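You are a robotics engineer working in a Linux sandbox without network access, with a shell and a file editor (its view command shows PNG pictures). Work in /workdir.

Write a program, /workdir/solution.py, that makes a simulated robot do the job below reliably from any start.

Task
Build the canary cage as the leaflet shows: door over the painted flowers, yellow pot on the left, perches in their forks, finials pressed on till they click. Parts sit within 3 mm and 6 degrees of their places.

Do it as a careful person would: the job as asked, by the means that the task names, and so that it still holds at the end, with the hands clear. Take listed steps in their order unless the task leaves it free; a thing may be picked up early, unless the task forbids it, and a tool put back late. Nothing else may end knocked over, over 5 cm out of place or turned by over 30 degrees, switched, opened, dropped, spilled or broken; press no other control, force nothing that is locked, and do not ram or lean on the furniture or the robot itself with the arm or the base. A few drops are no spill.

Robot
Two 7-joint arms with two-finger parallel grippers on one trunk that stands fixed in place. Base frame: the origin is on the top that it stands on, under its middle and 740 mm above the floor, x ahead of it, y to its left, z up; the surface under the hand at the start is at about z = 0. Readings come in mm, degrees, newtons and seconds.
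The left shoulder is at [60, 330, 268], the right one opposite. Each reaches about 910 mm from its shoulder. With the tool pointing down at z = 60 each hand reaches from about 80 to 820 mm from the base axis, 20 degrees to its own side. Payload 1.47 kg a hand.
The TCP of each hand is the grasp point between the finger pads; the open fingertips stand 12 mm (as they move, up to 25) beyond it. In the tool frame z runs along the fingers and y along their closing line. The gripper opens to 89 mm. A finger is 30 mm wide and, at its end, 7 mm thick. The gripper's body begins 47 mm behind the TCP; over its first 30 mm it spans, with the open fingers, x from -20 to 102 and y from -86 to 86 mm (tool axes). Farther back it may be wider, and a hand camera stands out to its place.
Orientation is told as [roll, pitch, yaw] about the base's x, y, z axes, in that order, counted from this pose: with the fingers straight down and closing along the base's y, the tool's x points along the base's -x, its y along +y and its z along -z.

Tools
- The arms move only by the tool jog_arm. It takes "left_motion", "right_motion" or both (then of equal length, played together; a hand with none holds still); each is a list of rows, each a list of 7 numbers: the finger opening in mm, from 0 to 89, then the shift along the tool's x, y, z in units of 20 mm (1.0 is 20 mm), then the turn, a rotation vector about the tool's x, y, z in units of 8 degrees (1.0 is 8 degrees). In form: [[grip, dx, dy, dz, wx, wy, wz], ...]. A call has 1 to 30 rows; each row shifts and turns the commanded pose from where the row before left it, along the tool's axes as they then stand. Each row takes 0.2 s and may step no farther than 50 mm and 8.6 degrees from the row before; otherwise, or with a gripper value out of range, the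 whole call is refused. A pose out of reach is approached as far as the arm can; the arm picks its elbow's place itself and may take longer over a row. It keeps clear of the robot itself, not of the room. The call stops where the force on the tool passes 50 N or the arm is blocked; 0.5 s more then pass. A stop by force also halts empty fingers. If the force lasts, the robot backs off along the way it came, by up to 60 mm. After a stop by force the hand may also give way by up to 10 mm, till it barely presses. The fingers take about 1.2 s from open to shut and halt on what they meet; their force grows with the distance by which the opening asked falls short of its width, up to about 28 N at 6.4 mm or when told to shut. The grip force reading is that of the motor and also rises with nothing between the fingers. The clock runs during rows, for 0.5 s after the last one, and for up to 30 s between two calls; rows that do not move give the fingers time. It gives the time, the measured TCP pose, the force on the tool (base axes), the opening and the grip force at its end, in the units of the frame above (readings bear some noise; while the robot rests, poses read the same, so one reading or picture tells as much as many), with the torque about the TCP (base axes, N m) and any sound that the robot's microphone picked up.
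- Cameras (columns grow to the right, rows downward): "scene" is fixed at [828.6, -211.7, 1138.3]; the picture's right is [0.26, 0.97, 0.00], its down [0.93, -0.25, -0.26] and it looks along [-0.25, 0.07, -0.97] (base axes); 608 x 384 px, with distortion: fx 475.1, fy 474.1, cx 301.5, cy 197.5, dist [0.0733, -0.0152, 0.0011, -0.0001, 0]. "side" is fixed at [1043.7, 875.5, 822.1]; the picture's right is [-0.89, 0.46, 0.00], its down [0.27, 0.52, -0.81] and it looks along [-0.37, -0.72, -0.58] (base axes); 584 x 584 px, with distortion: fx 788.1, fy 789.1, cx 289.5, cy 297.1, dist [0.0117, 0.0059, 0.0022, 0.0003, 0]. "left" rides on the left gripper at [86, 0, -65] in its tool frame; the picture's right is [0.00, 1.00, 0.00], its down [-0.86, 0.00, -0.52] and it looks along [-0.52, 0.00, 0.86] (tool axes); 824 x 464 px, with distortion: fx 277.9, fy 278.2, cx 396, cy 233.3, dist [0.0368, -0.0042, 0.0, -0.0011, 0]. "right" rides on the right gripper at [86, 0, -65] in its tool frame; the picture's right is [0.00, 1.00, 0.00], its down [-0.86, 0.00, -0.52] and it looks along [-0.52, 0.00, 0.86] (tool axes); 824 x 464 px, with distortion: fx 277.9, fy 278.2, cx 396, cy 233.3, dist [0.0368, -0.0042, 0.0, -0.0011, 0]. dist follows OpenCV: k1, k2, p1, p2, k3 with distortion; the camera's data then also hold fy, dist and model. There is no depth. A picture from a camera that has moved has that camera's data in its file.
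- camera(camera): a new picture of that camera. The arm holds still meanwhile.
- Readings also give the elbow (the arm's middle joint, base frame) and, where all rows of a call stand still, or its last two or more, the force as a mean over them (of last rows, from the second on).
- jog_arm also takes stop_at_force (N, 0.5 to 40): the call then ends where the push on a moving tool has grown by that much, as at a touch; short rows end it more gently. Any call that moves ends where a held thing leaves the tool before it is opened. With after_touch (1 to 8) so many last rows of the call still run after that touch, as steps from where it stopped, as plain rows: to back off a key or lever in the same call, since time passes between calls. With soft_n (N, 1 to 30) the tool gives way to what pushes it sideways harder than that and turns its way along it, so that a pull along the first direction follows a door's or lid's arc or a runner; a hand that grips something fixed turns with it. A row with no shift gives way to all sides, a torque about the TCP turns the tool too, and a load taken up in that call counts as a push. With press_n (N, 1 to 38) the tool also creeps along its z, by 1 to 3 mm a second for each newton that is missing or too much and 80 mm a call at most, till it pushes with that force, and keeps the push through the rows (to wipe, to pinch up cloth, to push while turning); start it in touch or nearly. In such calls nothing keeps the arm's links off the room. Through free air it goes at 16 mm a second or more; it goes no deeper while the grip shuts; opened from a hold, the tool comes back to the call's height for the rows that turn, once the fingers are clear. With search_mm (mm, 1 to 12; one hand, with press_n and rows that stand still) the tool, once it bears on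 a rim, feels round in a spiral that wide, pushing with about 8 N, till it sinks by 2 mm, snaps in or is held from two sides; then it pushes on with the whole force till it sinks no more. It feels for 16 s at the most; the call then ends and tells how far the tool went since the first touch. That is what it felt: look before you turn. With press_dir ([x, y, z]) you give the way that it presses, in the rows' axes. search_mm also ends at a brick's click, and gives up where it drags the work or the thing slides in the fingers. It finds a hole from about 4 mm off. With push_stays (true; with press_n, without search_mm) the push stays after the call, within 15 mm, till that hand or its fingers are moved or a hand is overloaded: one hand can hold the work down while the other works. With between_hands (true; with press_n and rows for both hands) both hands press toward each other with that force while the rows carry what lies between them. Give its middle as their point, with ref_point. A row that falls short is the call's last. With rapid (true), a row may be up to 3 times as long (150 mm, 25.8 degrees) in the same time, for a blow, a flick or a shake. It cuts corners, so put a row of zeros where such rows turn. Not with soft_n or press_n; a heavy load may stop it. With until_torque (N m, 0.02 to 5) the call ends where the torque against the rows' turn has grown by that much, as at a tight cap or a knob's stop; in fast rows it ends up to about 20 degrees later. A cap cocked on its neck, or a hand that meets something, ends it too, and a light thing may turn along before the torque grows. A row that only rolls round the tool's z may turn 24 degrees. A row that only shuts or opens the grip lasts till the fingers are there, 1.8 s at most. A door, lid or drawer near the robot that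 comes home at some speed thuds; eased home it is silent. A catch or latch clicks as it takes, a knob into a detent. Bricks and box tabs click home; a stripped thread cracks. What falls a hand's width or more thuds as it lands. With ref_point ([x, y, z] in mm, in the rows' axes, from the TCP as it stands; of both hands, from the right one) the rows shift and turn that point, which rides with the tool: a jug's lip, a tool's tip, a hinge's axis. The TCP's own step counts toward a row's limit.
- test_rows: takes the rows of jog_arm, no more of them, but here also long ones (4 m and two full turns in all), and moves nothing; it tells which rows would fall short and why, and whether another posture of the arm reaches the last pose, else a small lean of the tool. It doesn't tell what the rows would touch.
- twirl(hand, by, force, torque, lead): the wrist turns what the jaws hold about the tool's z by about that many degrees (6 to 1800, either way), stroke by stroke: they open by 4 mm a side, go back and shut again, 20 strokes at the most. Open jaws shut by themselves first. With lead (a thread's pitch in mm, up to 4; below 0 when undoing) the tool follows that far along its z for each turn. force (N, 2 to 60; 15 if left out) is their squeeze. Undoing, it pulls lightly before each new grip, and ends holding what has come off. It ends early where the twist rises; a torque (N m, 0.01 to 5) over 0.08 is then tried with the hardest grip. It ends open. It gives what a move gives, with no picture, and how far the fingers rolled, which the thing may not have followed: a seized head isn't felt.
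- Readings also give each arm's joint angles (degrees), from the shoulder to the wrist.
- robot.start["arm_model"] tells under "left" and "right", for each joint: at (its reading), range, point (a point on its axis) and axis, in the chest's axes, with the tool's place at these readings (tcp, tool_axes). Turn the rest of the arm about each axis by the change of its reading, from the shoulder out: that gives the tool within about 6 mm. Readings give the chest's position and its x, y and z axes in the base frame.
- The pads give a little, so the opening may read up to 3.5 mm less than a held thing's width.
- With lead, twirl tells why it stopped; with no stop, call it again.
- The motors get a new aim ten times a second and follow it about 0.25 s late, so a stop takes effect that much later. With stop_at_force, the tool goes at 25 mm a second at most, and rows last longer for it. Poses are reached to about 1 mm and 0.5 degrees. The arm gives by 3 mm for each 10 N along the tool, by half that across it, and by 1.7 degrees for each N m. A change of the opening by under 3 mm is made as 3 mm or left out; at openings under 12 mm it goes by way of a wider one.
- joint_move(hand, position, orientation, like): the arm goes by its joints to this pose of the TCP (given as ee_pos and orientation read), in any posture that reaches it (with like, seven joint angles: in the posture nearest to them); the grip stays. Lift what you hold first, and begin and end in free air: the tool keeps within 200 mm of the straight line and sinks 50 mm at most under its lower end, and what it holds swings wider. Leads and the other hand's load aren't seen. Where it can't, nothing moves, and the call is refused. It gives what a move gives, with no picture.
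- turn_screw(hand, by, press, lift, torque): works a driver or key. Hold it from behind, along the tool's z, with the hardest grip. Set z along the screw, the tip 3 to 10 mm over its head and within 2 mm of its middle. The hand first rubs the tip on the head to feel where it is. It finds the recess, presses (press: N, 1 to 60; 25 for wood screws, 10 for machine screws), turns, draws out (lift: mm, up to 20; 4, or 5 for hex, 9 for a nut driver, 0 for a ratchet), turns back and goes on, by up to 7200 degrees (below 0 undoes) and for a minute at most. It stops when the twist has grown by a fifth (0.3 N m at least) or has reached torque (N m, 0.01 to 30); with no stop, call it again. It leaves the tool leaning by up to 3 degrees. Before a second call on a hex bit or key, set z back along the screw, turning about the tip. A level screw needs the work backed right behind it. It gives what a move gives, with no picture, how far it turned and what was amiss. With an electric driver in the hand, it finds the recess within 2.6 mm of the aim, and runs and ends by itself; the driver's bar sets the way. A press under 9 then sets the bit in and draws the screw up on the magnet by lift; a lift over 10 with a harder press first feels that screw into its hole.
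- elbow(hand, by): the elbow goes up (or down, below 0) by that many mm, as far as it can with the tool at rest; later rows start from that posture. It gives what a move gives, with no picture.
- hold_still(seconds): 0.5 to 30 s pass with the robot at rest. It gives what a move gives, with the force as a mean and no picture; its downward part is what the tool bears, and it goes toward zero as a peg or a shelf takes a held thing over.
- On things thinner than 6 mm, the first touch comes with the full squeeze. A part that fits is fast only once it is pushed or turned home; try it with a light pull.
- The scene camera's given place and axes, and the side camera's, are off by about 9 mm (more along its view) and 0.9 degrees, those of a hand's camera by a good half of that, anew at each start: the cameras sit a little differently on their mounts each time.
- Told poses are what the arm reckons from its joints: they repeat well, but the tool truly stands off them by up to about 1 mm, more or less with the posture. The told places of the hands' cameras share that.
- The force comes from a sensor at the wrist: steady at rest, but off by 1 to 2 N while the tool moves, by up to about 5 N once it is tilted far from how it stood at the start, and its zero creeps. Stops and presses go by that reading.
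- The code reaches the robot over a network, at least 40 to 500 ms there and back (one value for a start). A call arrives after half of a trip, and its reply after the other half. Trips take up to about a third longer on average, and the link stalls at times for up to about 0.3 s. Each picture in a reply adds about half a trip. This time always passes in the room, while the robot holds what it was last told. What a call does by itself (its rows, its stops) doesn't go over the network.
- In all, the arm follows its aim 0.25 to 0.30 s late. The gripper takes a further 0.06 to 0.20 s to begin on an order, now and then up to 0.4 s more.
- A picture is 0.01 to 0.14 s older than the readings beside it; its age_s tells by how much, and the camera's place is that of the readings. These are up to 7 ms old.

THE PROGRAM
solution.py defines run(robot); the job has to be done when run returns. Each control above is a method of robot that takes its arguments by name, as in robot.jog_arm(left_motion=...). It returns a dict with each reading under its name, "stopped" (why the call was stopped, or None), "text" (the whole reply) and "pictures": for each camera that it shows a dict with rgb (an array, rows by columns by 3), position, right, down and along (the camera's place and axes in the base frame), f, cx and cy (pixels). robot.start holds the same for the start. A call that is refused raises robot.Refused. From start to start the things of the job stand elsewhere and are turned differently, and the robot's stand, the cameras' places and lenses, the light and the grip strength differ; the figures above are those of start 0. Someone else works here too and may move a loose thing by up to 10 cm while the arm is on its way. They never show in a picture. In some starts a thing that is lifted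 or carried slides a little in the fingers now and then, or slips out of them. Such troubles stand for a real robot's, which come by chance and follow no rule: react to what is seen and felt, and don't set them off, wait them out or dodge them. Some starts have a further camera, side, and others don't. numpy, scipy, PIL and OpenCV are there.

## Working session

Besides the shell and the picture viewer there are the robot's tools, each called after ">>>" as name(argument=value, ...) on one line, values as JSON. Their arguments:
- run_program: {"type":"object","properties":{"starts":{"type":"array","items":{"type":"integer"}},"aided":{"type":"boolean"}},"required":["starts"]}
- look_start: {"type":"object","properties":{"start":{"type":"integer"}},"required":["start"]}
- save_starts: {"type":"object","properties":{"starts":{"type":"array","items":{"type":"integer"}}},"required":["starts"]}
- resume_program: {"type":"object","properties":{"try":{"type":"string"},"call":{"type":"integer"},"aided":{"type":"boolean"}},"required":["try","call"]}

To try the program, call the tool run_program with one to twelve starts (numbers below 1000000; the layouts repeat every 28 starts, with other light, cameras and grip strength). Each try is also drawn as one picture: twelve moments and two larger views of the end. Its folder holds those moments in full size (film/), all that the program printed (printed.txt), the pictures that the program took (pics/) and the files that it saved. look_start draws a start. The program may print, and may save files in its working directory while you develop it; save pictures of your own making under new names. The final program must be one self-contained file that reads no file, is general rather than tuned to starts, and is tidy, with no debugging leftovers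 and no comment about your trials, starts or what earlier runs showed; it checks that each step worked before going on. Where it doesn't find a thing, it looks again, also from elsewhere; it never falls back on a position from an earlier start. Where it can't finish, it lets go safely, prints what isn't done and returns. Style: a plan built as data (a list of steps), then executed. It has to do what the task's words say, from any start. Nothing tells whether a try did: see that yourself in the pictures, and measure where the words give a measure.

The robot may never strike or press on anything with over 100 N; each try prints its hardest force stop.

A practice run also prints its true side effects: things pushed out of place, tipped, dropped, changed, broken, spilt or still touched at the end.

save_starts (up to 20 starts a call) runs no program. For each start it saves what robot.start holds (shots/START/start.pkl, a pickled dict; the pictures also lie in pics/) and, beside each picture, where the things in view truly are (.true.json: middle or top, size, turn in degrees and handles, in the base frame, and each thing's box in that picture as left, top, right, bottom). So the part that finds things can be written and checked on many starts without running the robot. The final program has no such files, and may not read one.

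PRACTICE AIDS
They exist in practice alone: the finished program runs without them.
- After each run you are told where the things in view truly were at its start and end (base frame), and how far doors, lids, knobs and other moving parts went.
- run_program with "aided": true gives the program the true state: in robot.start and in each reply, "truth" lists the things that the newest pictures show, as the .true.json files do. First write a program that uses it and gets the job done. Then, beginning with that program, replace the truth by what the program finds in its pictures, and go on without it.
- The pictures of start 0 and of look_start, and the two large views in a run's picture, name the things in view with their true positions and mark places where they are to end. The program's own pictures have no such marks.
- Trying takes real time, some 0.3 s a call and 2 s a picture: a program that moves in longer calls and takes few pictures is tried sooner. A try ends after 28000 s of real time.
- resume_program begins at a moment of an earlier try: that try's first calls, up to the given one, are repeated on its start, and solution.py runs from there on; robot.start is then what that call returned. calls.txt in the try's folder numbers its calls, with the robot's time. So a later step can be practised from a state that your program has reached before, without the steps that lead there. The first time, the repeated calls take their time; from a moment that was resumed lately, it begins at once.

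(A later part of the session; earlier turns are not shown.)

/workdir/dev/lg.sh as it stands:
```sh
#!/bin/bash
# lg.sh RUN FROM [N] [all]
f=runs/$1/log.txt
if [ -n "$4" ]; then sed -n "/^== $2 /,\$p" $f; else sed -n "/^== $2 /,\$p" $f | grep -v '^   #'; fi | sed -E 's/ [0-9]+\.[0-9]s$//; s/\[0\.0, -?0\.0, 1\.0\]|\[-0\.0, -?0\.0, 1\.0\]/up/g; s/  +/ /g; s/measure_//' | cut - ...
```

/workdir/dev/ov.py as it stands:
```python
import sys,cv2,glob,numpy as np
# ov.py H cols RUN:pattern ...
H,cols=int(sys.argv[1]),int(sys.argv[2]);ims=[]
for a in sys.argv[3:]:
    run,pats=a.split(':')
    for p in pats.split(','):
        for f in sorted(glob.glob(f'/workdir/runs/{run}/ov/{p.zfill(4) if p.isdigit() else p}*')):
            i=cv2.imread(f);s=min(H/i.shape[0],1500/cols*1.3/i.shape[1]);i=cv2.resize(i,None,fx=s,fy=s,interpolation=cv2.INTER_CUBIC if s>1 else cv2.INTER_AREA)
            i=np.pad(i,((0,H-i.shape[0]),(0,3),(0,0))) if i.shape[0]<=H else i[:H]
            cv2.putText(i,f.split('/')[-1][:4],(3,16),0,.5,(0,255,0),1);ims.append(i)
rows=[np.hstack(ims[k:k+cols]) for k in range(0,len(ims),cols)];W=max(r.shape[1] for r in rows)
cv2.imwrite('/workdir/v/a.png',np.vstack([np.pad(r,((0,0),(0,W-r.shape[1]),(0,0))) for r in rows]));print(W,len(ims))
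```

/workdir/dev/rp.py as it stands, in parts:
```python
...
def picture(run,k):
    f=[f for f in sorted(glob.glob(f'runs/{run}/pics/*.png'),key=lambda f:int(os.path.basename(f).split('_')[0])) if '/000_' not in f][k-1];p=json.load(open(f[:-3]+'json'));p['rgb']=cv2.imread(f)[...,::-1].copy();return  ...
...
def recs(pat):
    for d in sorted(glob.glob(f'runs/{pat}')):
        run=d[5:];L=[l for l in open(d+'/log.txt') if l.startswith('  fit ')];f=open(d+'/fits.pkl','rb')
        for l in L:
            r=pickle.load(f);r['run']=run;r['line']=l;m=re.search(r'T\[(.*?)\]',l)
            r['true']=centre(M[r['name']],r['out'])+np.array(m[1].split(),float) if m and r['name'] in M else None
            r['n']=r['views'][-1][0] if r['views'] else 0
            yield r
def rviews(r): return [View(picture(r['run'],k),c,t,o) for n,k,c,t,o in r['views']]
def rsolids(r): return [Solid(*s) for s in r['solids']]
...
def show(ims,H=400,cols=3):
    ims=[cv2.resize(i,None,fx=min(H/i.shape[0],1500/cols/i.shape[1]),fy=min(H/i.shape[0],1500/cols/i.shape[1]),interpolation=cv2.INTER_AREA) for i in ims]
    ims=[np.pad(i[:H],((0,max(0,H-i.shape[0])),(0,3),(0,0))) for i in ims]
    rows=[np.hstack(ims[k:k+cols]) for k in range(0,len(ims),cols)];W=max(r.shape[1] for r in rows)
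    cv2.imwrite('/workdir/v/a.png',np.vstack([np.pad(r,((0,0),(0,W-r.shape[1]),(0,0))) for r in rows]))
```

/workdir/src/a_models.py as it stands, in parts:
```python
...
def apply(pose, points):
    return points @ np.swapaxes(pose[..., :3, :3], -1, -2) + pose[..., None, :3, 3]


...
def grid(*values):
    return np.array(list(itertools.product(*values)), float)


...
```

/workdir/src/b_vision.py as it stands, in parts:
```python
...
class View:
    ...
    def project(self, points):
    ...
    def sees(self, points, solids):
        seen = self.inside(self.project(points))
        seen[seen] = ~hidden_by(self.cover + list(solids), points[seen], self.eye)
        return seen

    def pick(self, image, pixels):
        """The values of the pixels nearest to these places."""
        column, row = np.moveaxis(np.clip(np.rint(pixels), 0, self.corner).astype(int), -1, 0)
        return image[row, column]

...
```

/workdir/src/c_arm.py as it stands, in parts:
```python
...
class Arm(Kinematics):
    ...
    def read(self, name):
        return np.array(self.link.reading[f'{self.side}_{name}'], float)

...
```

```bash
cd /workdir && W=260 dev/lg.sh 023_start3 20 6 all; grep -A22 "time: 1290" runs/023_start3/press.txt | grep -E 'right|stop|heard' | cut -c1-250;  W=200 dev/lg.sh 023_start3 25 30 | cut -c1-200; W=200 dev/lg.sh 023_start3 4 30 | grep -E 'finial|mat' | head -6;  W=200 dev/lg.sh 023_start24 4 14 | grep -E 'finial|mat'; W=200 dev/lg.sh 023_start24 19 60 | grep -E 'LEG|recog|==|!!'
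```

```text
== 20 finial pressed home call 743 real 1734
 #744 t1282 jog r3 [652.2 -80.6 270.2] w0.0 F[0.4 0.9 1.1] j3=1 
 #745 t1283 joi r [663.1 -76.2 256.6] w0.0 F[-0.1 0.8 0.6] j3=1 
 #746 t1287 jog r13 [663.9 -75.7 235.7] w0.0 F[-0.1 0.4 5.7] j3=1 {'stop_at_force': 6.0} 
 #747 t1290 jog r12 [659.8 -77.2 234.2] w0.0 F[0.5 0.4 3.4] j3=1 {'press_n': 38.0} stopped in row 12 (right hand): the arm was blocked; the commanded pose is now the measured one ['heard: snap']
 #748 t1292 jog r6 [673.1 -71.8 274.8] w0.0 F[-0.1 1.1 0.8] j3=1 
right_ee_pos: [659.8, -77.2, 234.2]
right_orientation: [0.1, 13.4, -152.5]
right_contact_force: [0.5, 0.4, 3.4]
right_mean force: [0.28, 0.57, 30.12]
right_torque: [-0.12, 0.08, 0.01]
right_grip_width: 0.0
right_finger_force: 21.9
right_joint angles: [21.8, 25.4, 1.0, 86.2, 0.7, 55.1, -5.2]
right_elbow: [219.9, -264.9, 509.9]
right joints allow a turn about the tool's z of: [190.0, -180.0]
heard: snap
== 25 finial put on call 885 real 2079
 > locate
 fit inspect<locate mat pics[890, 893] sup 0.93 n208 d[-0.9 1. -0.3 -0.2 -0. -0.1] -> (578.2 -461.0 -0.2|-0.6|up) 0.2s 
 recognise finial pics[890, 893] r15 0.00/0.00/143(613.9 -552.2 25.2|97.1|[-0.15, 0.99, -0.06]) -0.07/0.00/143(613.9 -552.2 25.2|97.1|[-0.15, 0.99, -0.06])
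 fit inspect<locate mat pics[896, 899] sup 0.86 n266 d[ 0.5 -0.3 0.1 -0.1 0. -0.1] -> (578.7 -461.3 -0.1|-0.7|up) 0.2s 
 recognise finial pics[896, 899] r140 0.65/0.47/72(682.0 -616.0 9.9|0.7|[-0.13, 0.12, 0.98]) 0.61/0.52/76(681.6 -615.7 0.5|-0.0|up) 0.60/0.56/72(681.9 -615.8 1.8|0.0|[-0.03, 0.01, 1.0])
 fit inspect<locate mat pics[907, 910] sup 0.77 n146 d[-1.2 -0.3 0.3 -0. -0.2 0. ] -> (577.5 -461.5 0.3|-0.7|up) 0.1s 
 recognise finial pics[907, 910] r45 0.57/0.40/99(681.0 -615.5 10.0|0.2|[0.04, -0.06, 1.0]) 0.57/0.41/87(680.9 -615.5 -0.1|-0.2|up) 0.55/0.46/84(680.9 -615.4 2.9|-0.2|[0.01, -0.01, 1.0])
 fit inspect<locate mat pics[913, 916] sup 0.64 n150 d[ 0.4 0.7 -0. 0.1 -0.2 0.1] -> (578.0 -460.9 0.3|-0.6|[-0.01, 0.0, 1.0]) 0.1s 
 recognise finial pics[913, 916] r45 0.66/0.50/93(680.9 -614.9 7.8|0.3|[0.05, -0.03, 1.0]) 0.62/0.54/85(680.9 -615.0 2.4|-0.3|[0.02, 0.0, 1.0]) 0.60/0.45/83(681.0 -614.9 0.1|-0.3|up)
 fit inspect<locate mat pics[919, 922] sup 0.75 n132 d[-0.2 0.1 -0. -0.1 -0. -0.1] -> (577.8 -460.7 0.2|-0.7|[-0.01, 0.0, 1.0]) 0.1s 
 recognise finial pics[919, 922] r45 0.64/0.57/85(681.0 -614.9 2.6|-0.1|[0.03, -0.0, 1.0]) 0.60/0.43/101(681.0 -614.8 9.2|0.7|[0.06, -0.07, 1.0]) 0.59/0.44/88(681.1 -614.9 0.2|-0.1|up)
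 recognise finial pics[929] r220 0.42/0.23/49(673.0 303.9 43.0|-96.0|[-0.1, -0.99, -0.0]) 0.41/0.22/49(672.4 307.2 36.5|-95.7|[-0.1, -0.99, -0.0]) 0.35/0.14/39(881.4 217.7 34.0|-0.0|up)
 recognise finial pics[933] r220 0.45/0.23/58(631.6 299.8 36.5|-123.6|[-0.56, -0.83, -0.0]) 0.45/0.23/66(621.8 280.0 36.6|75.6|[0.25, 0.97, -0.0]) 0.44/0.30/38(624.3 288.3 27.4|0.1|up)
 recognise finial pics[937] r220 0.58/0.39/50(121.1 295.4 23.0|-120.2|[0.5, 0.86, 0.0]) 0.54/0.32/53(135.0 284.9 43.0|-121.3|[0.52, 0.85, 0.0]) 0.53/0.31/42(135.3 285.4 43.0|61.3|[-0.48, -0.88, 0.0])
 recognise finial pics[943] r220 0.68/0.49/28(682.6 -608.6 14.0|0.4|up) 0.64/0.37/35(680.9 -622.5 0.0|0.2|up) 0.54/0.24/64(686.5 -615.8 9.0|-124.1|[-0.55, -0.83, -0.0])
 recognise finial pics[947] r220 0.52/0.51/15(349.5 -250.7 23.1|91.1|[0.03, -1.0, 0.0]) 0.49/0.21/54(710.0 -299.7 23.0|102.3|[0.22, -0.98, 0.0]) 0.46/0.19/39(687.1 -287.5 -0.0|-0.1|up)
 recognise finial pics[950] r220 0.36/0.64/4(343.7 -276.3 23.0|-105.5|[0.26, 0.97, 0.0]) 0.32/0.00/0(353.3 -265.8 23.0|73.7|[-0.28, -0.96, 0.0]) 0.30/0.00/0(355.4 -248.7 23.0|70.3|[-0.34, -0.94, 0.0])
 recognise finial pics[954] r220 0.34/0.15/59(753.0 -94.4 43.0|-100.8|[-0.19, -0.98, -0.0]) 0.32/0.12/61(752.1 -114.4 43.0|-83.3|[-0.13, 0.99, 0.0]) 0.32/0.13/52(758.1 -90.1 23.0|-111.6|[-0.37, -0.93,
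 recognise finial pics[957] r220 0.72/0.46/34(341.6 -295.7 36.5|114.3|[0.41, -0.91, 0.0]) 0.67/0.44/45(344.4 -356.7 43.0|76.7|[0.24, 0.97, -0.0]) 0.64/0.41/44(340.8 -290.6 43.0|121.1|[0.52, -0.86, 0.0
 recognise finial pics[960] r220 0.58/0.31/57(317.5 -30.8 23.0|85.7|[-0.07, -1.0, 0.0]) 0.58/0.33/34(317.0 -38.9 14.0|-0.0|up) 0.58/0.31/57(315.9 -27.3 9.0|-92.1|[-0.04, -1.0, -0.0])
 recognise finial pics[966] r220 0.32/0.12/35(670.0 319.4 14.0|0.0|up) 0.29/0.14/32(809.1 312.5 -0.0|0.1|up) 0.24/0.22/35(807.4 238.9 14.0|0.1|up)
 recognise finial pics[970] r220 0.46/0.23/55(633.2 324.3 9.0|94.7|[0.08, -1.0, 0.0]) 0.43/0.21/35(628.2 305.2 14.0|-0.1|up) 0.40/0.15/53(643.5 390.3 9.0|-38.4|[-0.78, 0.63, 0.0])
 recognise finial pics[973] r220 0.36/0.10/18(510.9 380.5 -0.0|0.0|up) 0.36/0.10/18(509.0 374.1 14.0|-0.0|up) 0.32/0.06/22(502.6 341.4 23.0|-37.2|[0.8, -0.61, -0.0])
 recognise finial pics[978] r220 1.05/0.80/35(681.6 -616.2 -0.0|0.4|up) 0.85/0.55/31(682.6 -614.7 14.0|0.9|up) 0.58/0.29/51(689.6 -612.6 9.0|25.6|[-0.9, -0.43, 0.0])
 fit inspect<locate mat pics[981, 985] sup 0.64 n122 d[ 0.2 -0.6 -0.1 0.1 0.1 0.1] -> (578.0 -461.3 0.1|-0.6|[-0.01, 0.0, 1.0]) 0.1s 
 recognise finial pics[981, 985] r25 0.68/0.37/79(683.5 -616.3 0.2|0.1|up) 0.64/0.39/76(683.7 -616.6 1.8|0.2|[-0.04, 0.09, 1.0]) 0.58/0.35/97(681.1 -615.3 9.6|0.2|[0.05, -0.03, 1.0])
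 recognise finial pics[989] r220 0.45/0.27/55(683.5 -618.0 22.9|-25.2|[-0.9, 0.43, 0.0]) 0.38/0.34/65(670.4 -613.1 9.0|-15.5|[0.96, -0.27, -0.0]) 0.38/0.21/36(694.6 -619.9 0.0|0.3|up)
 recognise finial pics[992] r220 0.32/0.17/52(599.1 -794.9 9.0|179.1|[-1.0, 0.01, -0.0]) 0.31/0.15/55(586.9 -785.3 23.0|-0.4|[-1.0, -0.01, 0.0]) 0.28/0.14/69(558.5 -785.9 23.0|6.5|[0.99, 0.11, -0.0])
 !! Lost the finial 3 is not to be found
 fit survey_mats<run board pics[65, 68] sup 0.54 n1699 d[ 3.2 -0.6 0.4 0.2 -0.2 -0.5] -> (578.9 133.9 0.4|2.3|up) 1.2s 
 fit find_mat<survey_mats mat pics[75, 79] sup 0.06 n222 d[-1.6 -5.6 0.1 0. 0. -1.3] -> (552.5 -585.7 0.1|169.2|up) 0.1s 
 fit find_mat<survey_mats mat pics[75, 79] sup 0.26 n150 d[-8.2 -0.8 -0. -0. -0. -0.8] -> (398.0 -556.0 -0.0|169.7|up) 0.1s 
 fit find_mat<survey_mats mat pics[75, 79] sup 0.55 n269 d[-2.4 1.7 0.3 -0.1 -0.1 0.1] -> (578.6 -461.5 0.2|-0.7|up) 0.1s 
 fit find_mat<survey_mats mat pics[75, 79] sup 0.55 n269 d[-3.5 -1.7 0.2 -0.1 -0.1 -2.6] -> (578.6 -461.5 0.2|-0.7|up) 0.1s 
 fit survey_mats<run mat pics[75, 79] sup 0.53 n269 d[-0. -0. 0.1 0. -0. -0. ] -> (578.6 -461.5 0.3|-0.7|up) 0.1s 
 fit survey_mats<run board pics[65, 68] sup 0.53 n1708 d[ 2.6 -3.6 -0.1 0. -0. -0.2] -> (570.2 134.4 -0.3|0.5|up) 1.1s 
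 fit find_mat<survey_mats mat pics[74, 78] sup 0.68 n216 d[ 1.8 9.1 -0.1 0.2 -0.1 -0.8] -> (568.0 -464.7 -0.1|179.8|up) 0.1s 
 fit find_mat<survey_mats mat pics[74, 78] sup 0.59 n191 d[-3.8 10.9 -0.3 0.3 0.2 -0.6] -> (412.4 -464.4 -0.3|179.9|[0.0, -0.01, 1.0]) 0.1s 
 fit find_mat<survey_mats mat pics[74, 78] sup 0.59 n191 d[-4.4 5.8 -0.2 0.4 0.2 -0.7] -> (412.4 -464.4 -0.4|179.9|[0.0, -0.01, 1.0]) 0.1s 
 fit find_mat<survey_mats mat pics[74, 78] sup 0.46 n193 d[-9.3 -4.9 -0.5 0.3 0.1 -0.2] -> (598.6 -464.7 -0.5|-0.1|[0.0, -0.01, 1.0]) 0.1s 
 fit survey_mats<run mat pics[74, 78] sup 0.68 n216 d[-0.1 -0.1 0. 0.1 -0. -0. ] -> (567.9 -464.8 -0.1|179.8|[-0.0, -0.01, 1.0]) 0.1s 
 recognise finial pics[74, 78] r300 0.87/0.56/119(628.8 -522.5 22.1|120.5|[0.51, -0.86, 0.0]) 0.86/0.64/121(629.6 -521.9 18.1|118.8|[0.46, -0.87, 0.15]) 0.82/0.61/117(629.5 -522.2 19.0|119.3|[0.47, -0
 recognise finial pics[74, 78] r300 0.69/0.49/42(302.3 -327.7 43.0|-21.8|[0.93, -0.37, -0.0]) 0.69/0.52/36(300.4 -327.0 42.8|-20.9|[0.94, -0.35, -0.0]) 0.64/0.52/39(300.5 -326.8 42.3|-20.9|[0.94, -0.3
 recognise finial pics[74, 78] r300 0.81/0.60/110(629.4 -522.2 19.5|120.2|[0.47, -0.87, 0.12]) 0.71/0.46/53(634.5 -532.5 22.1|-0.2|[-0.16, -0.08, 0.98]) 0.65/0.49/61(302.8 -328.6 45.8|-21.9|[0.93, -0.
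== 19 finial put on call 552 real 1231
 LEG finial 1 right rest c11.6 at[-21. 0. 6.] z[1.0, -0.0, -0.0] (628.8 -522.5 22.1|-59.5|[0.51, -0.86, 0.0])>(439.2 15.3 22.6|39.7|[-0.01, 1.0, 0.0])
 LEG finial 3 right rest c12.4 at[21. -0. 6.] z[-1.0, 0.0, -0.0] (629.4 -522.2 19.5|120.2|[0.47, -0.87, 0.12])>(439.2 15.3 22.6|-140.3|[-0.7, -0.71, -0.0])
 recognise finial pics[557, 561] r15 1.02/0.72/87(630.8 -520.7 21.6|-59.7|[0.5, -0.86, -0.02]) 0.92/0.69/89(631.0 -520.5 22.4|-59.3|[0.5, -0.87, -0.06]) 0.91/0.68/90(631.0 -520.4 22.5|-67.5|[0.5, -0.8
 LEG finial 1 right rest c11.8 at[-19.6 0. 6. ] z[1.0, -0.0, -0.0] (630.8 -520.7 21.6|120.3|[0.5, -0.86, -0.02])>(439.2 15.3 22.6|39.7|[-0.01, 1.0, 0.0])
 recognise finial pics[593, 597] r15 0.91/0.57/142(442.6 16.9 23.6|84.4|[-0.0, 1.0, 0.02]) 0.91/0.56/142(442.6 16.8 23.6|-89.6|[-0.01, 1.0, 0.0]) 0.89/0.63/143(442.4 16.9 21.9|-89.4|[0.01, 0.99, 0.11]
 LEG finial 1 left final c7.2 at[20.5 -0. 17.8] z[-0.71, 0.0, -0.71] (442.6 16.9 23.6|-95.6|[-0.0, 1.0, 0.02])>(627.2 -62.7 183.6|73.2|up)
== 20 finial pressed home call 625 real 1400
== 21 finial put on call 635 real 1427
 LEG finial 3 right rest c12.0 at[-21. 0. 6.] z[1.0, -0.0, -0.0] (629.4 -522.2 19.5|-59.8|[0.47, -0.87, 0.12])>(439.2 15.3 22.6|39.7|[-0.71, 0.7, -0.0])
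 recognise finial pics[641, 645] r15 0.00/0.00/137(629.8 -521.4 19.5|120.2|[0.47, -0.87, 0.12]) -0.07/0.00/138(630.0 -521.3 19.6|120.2|[0.47, -0.87, 0.12])
 recognise finial pics[648, 651] r140 0.96/0.62/133(714.7 -565.3 22.5|-29.2|[0.87, -0.49, -0.0]) 0.95/0.68/69(703.6 -539.4 14.2|-0.1|up) 0.92/0.71/69(703.7 -540.0 14.7|-0.1|[-0.01, 0.06, 1.0])
 recognise finial pics[654, 657] r15 1.04/0.72/133(714.6 -565.2 20.6|150.5|[0.87, -0.49, 0.02]) 1.03/0.71/137(714.6 -565.0 21.2|150.2|[0.87, -0.5, 0.0]) 0.96/0.72/133(714.5 -565.2 20.1|154.2|[0.87, -0
 LEG finial 3 None
 !! Lost no grasp brings the finial to its place
```

```bash
cd /workdir && cat > /tmp/p2.py <<'EOF'
exec(open('/workdir/dev/rp.py').read())
R={r['n']:r for r in recs('023_start3') if r['who']=='inspect'}
ims=[]
for n in (910,922,985):
    for v in rviews(R[n]):
        u=v.project(np.array([[681.5,-616,14.]]))[0].astype(int)
        c=v.picture['rgb'][max(u[1]-45,0):u[1]+45,max(u[0]-45,0):u[0]+45,::-1];ims.append(cv2.resize(c,None,fx=3,fy=3,interpolation=cv2.INTER_CUBIC))
show(ims,250,6)
a=cv2.imread('v/a.png');ims=[]
R={r['n']:r for r in recs('023_start24') if r['who']=='survey_mats'}
b=np.hstack([v.picture['rgb'][...,::-1] for v in rviews(R[78])]);b=cv2.resize(b,(a.shape[1],int(b.shape[0]*a.shape[1]/b.shape[1])),interpolation=cv2.INTER_AREA)
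cv2.imwrite('v/a.png',np.vstack([a,b]))
EOF
python /tmp/p2.py
```

```text
(no output)
```

View /workdir/v/a.png

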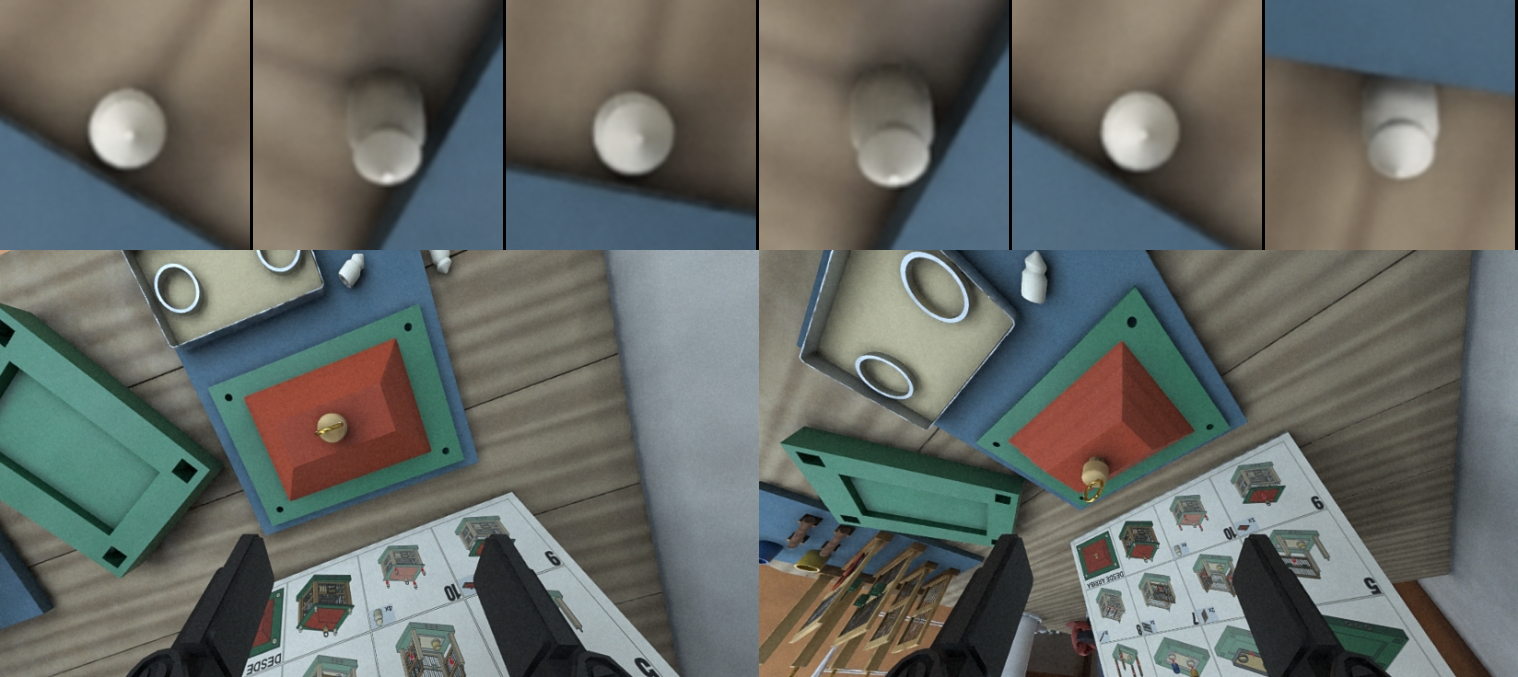

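```bash
cd /workdir && W=210 dev/lg.sh 023_start0 17 9; W=200 dev/lg.sh 023_start3 7 400 | grep -E 'LEG|recog|!!|look_again|<' | grep -v -E 'load|cage|lower' | head -14; python dev/ov.py 300 4 023_start0:$(sed -n '/^== 17 /,$p' runs/023_start0/log.txt | grep look_again | grep -o 'pics\[[0-9]*' | cut -c6- | sed 's/^/0/' | head -2 | tr '\n' ',' | sed 's/,$//')
```

```text
== 17 perch fitted call 951 real 1950
 LEG perch 2 left final c4.2 at[17.5 0. 3.7] z[-0.98, -0.0, -0.21] (673.5 83.5 28.3|58.0|[-0.04, 1.0, -0.0])>(608.3 -168.4 109.8|-176.1|[-0.08, 1.0, -0.0])
 > take
 fit look_again<take perch pics[959] sup 0.38 n57 d[-0.8 0.4 0.5 -0. 0.2 -0. ] -> (673.1 83.0 27.5|80.3|[0.04, -1.0, 0.0]) 0.1s T[ 0.9 -0. 0.5] t0
 !! Trouble the perch 2 is not where it was
 > recover
 > locate
 recognise perch pics[962, 965] r15 0.33/0.36/120(673.5 83.1 27.6|77.8|[0.04, -1.0, 0.0]) 0.32/0.35/122(673.5 83.1 27.6|77.4|[0.04, -1.0, 0.0]) 0.26/0.36/120(673.5 83.1 27.5|84.8|[0.04, -1.0, 0.0])
 recognise perch pics[968, 971] r140 0.36/0.39/119(673.3 83.3 27.7|88.8|[0.04, -1.0, 0.02]) 0.29/0.39/119(673.3 83.3 27.6|88.1|[0.04, -1.0, 0.02]) 0.20/0.21/96(589.1 77.3 27.0|-100.2|[0.03, -1.0, -0.01])
 recognise blue pot pics[174, 178] r15 1.12/0.72/219(689.6 270.7 16.9|-11.6|[-0.01, -0.0, 1.0]) 1.11/0.71/220(689.8 270.9 17.2|-7.1|[-0.02, -0.01, 1.0]) 1.04/0.71/221(689.9 271.0 17.3|-12.6|[-0.02, -0
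 LEG blue pot left final c3.1 at[ 0. 0. 36.2] z[0.0, 0.0, -1.0] (689.6 270.7 16.9|-11.6|[-0.01, -0.0, 1.0])>(503.6 -137.4 28.3|-2.6|[0.0, -0.01, 1.0])
 fit look_again<take blue pot pics[181] sup 0.04 n138 d[-0.3 -0.5 -0. 0. -0. 0. ] -> (689.3 270.2 16.9|-11.6|[-0.01, -0.0, 1.0]) 0.1s 
 !! Trouble the blue pot is not where it was
 recognise blue pot pics[187, 191] r15 0.32/0.62/20(501.9 -133.6 22.9|177.0|[-0.06, -0.19, 0.98]) 0.22/0.27/52(501.2 -137.7 29.1|177.4|[0.0, -0.03, 1.0]) 0.06/0.06/219(690.5 272.4 16.6|-11.6|[-0.01, -
 recognise blue pot pics[194, 198] r140 1.20/0.80/224(676.1 208.2 15.7|-8.4|up) 1.20/0.80/224(676.1 208.2 15.7|-8.5|up) 1.20/0.80/223(676.1 208.2 15.7|-8.5|up)
 recognise blue pot pics[201, 208] r15 0.87/0.58/215(676.8 208.8 15.1|-8.4|[-0.01, -0.01, 1.0]) 0.85/0.57/221(676.7 208.7 14.9|-24.2|[-0.0, -0.01, 1.0]) 0.80/0.57/221(676.9 209.0 15.1|-25.5|[-0.01, -0
 LEG blue pot left final c3.1 at[ 0. 0. 36.2] z[0.0, 0.0, -1.0] (676.8 208.8 15.1|6.6|[-0.01, -0.01, 1.0])>(503.6 -137.4 28.3|-2.6|[0.0, -0.01, 1.0])
 fit look_again<take blue pot pics[211] sup 0.64 n132 d[-0.4 -0.7 1.6 -0.4 0.1 -0.4] -> (676.5 208.0 16.8|-8.8|[-0.01, -0.01, 1.0]) 0.1s T[-1.3 0.1 -2.8] t0
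 fit look_again<take blue pot pics[216] sup 0.52 n146 d[ 0.9 0.2 0.4 -0.3 0. -0.2] -> (677.4 208.1 17.1|-8.6|[-0.01, -0.0, 1.0]) 0.1s T[-2.2 -0.1 -3.1] t0
 !! Trouble the blue pot does not go in
 recognise blue pot pics[280, 283] r15 1.00/0.64/244(678.8 207.5 16.3|-18.3|up) 0.99/0.63/256(678.9 207.6 16.5|6.7|[-0.0, -0.01, 1.0]) 0.98/0.62/254(679.0 207.5 16.5|-8.4|[-0.01, -0.01, 1.0])
 LEG blue pot left final c3.1 at[ 0. 0. 36.2] z[0.0, 0.0, -1.0] (678.8 207.5 16.3|-3.3|up)>(503.9 -137.8 28.3|-2.6|up)
 fit look_again<take blue pot pics[286] sup 0.63 n135 d[ 0.6 0.8 0.9 -0.3 -0.5 -0.3] -> (679.6 208.2 17.2|-18.6|[-0.01, 0.0, 1.0]) 0.1s T[-1.5 -0.2 -3.2] t0
98 1
```

View /workdir/v/a.png

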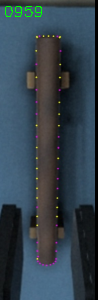

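```bash
cd /workdir && cat > /tmp/p3.py <<'EOF'
exec(open('/workdir/dev/rp.py').read())
for r in recs('023_*'):
    if r['who']=='survey_mats' and r['name']=='board':
        out=[]
        for v in rviews(r):
            for m,l in r['riders']:
                if m=='perch':
                    P=apply(r['out']@l,grid([0],[0],np.linspace(-55,55,12)))
                    ok=v.sees(P+(0,0,7),rsolids(r))
                    if ok.sum()>3: out.append([np.median(v.pick(t,v.project(P[ok]))) for t in v.tones])
            P=apply(r['out'],grid((125,150),(-100,-50,0),[14]));mat=[np.median(v.pick(t,v.project(P))) for t in v.tones]
        print(r['run'],np.round(out,2).tolist(),'mat',np.round(mat,2))
    if r['who']=='look_again' and r['name']=='perch':
        v=rviews(r)[0];P=apply(r['out'],grid([0],[0],np.linspace(-55,55,12)));P=P[v.sees(P,[])]
        print('   ',r['run'],np.round([np.median(v.pick(t,v.project(P))) for t in v.tones],2),r['sup'].round(2))
EOF
python /tmp/p3.py
```

```text
023_start0 [[0.1599999964237213, -0.07999999821186066, -0.38999998569488525], [0.14000000059604645, -0.07999999821186066, -0.3700000047683716], [0.18000000715255737, -0.10000000149011612, -0.5400000214576721], [0.1599999964237213, -0.09000000357627869, -0.5400000214576721]] mat [-0.33  0.19 -0.08]
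    023_start0 [ 0.22 -0.14 -0.4 ] 0.46
    023_start0 [ 0.2  -0.13 -0.79] 0.51
    023_start0 [ 0.12 -0.06 -0.39] 0.38
023_start2 [[0.1599999964237213, -0.07000000029802322, -0.3400000035762787], [0.1599999964237213, -0.05000000074505806, -0.3199999928474426], [0.17000000178813934, -0.10000000149011612, -0.5299999713897705], [0.18000000715255737, -0.09000000357627869, -0.5600000023841858]] mat [-0.34  0.22 -0.02]
023_start24 [[0.28999999165534973, -0.2199999988079071, -0.49000000953674316], [0.30000001192092896, -0.1899999976158142, -0.49000000953674316], [0.3400000035762787, -0.25, -0.5899999737739563], [0.33000001311302185, -0.27000001072883606, -0.6000000238418579]] mat [-0.3   0.19  0.  ]
    023_start24 [ 0.26 -0.18 -0.62] 0.57
    023_start24 [ 0.25 -0.2  -1.16] 0.6
    023_start24 [ 0.26 -0.17 -0.49] 0.77
    023_start24 [ 0.25 -0.13 -0.74] 0.74
023_start25 [[0.27000001072883606, -0.17000000178813934, -0.46000000834465027], [0.25999999046325684, -0.15000000596046448, -0.41999998688697815], [0.3100000023841858, -0.2199999988079071, -0.550000011920929], [0.28999999165534973, -0.2199999988079071, -0.5199999809265137]] mat [-0.32  0.21  0.03]
023_start26 [[0.25999999046325684, -0.14000000059604645, -0.47999998927116394], [0.25, -0.14000000059604645, -0.4300000071525574], [0.28999999165534973, -0.18000000715255737, -0.5600000023841858], [0.2800000011920929, -0.20000000298023224, -0.5600000023841858]] mat [-0.33  0.24  0.04]
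023_start3 [[0.28999999165534973, -0.20999999344348907, -0.5], [0.2800000011920929, -0.2199999988079071, -0.47999998927116394], [0.33000001311302185, -0.25999999046325684, -0.5699999928474426], [0.3400000035762787, -0.25999999046325684, -0.5699999928474426]] mat [-0.3   0.17  0.03]
    023_start3 [ 0.32 -0.22 -0.61] 0.71
    023_start3 [ 0.35 -0.25 -1.23] 0.64
    023_start3 [ 0.27 -0.19 -0.43] 0.82
    023_start3 [ 0.23 -0.15 -0.64] 0.8
023_start4 [[0.28999999165534973, -0.20999999344348907, -0.4699999988079071], [0.2800000011920929, -0.20999999344348907, -0.46000000834465027], [0.2800000011920929, -0.1899999976158142, -0.6800000071525574], [0.27000001072883606, -0.18000000715255737, -0.7200000286102295]] mat [-0.3   0.15 -0.04]
023_start7 [[0.2800000011920929, -0.1899999976158142, -0.5799999833106995], [0.27000001072883606, -0.18000000715255737, -0.5600000023841858], [0.3199999928474426, -0.23000000417232513, -0.47999998927116394], [0.3100000023841858, -0.25, -0.47999998927116394]] mat [-0.32  0.19  0.1 ]
```

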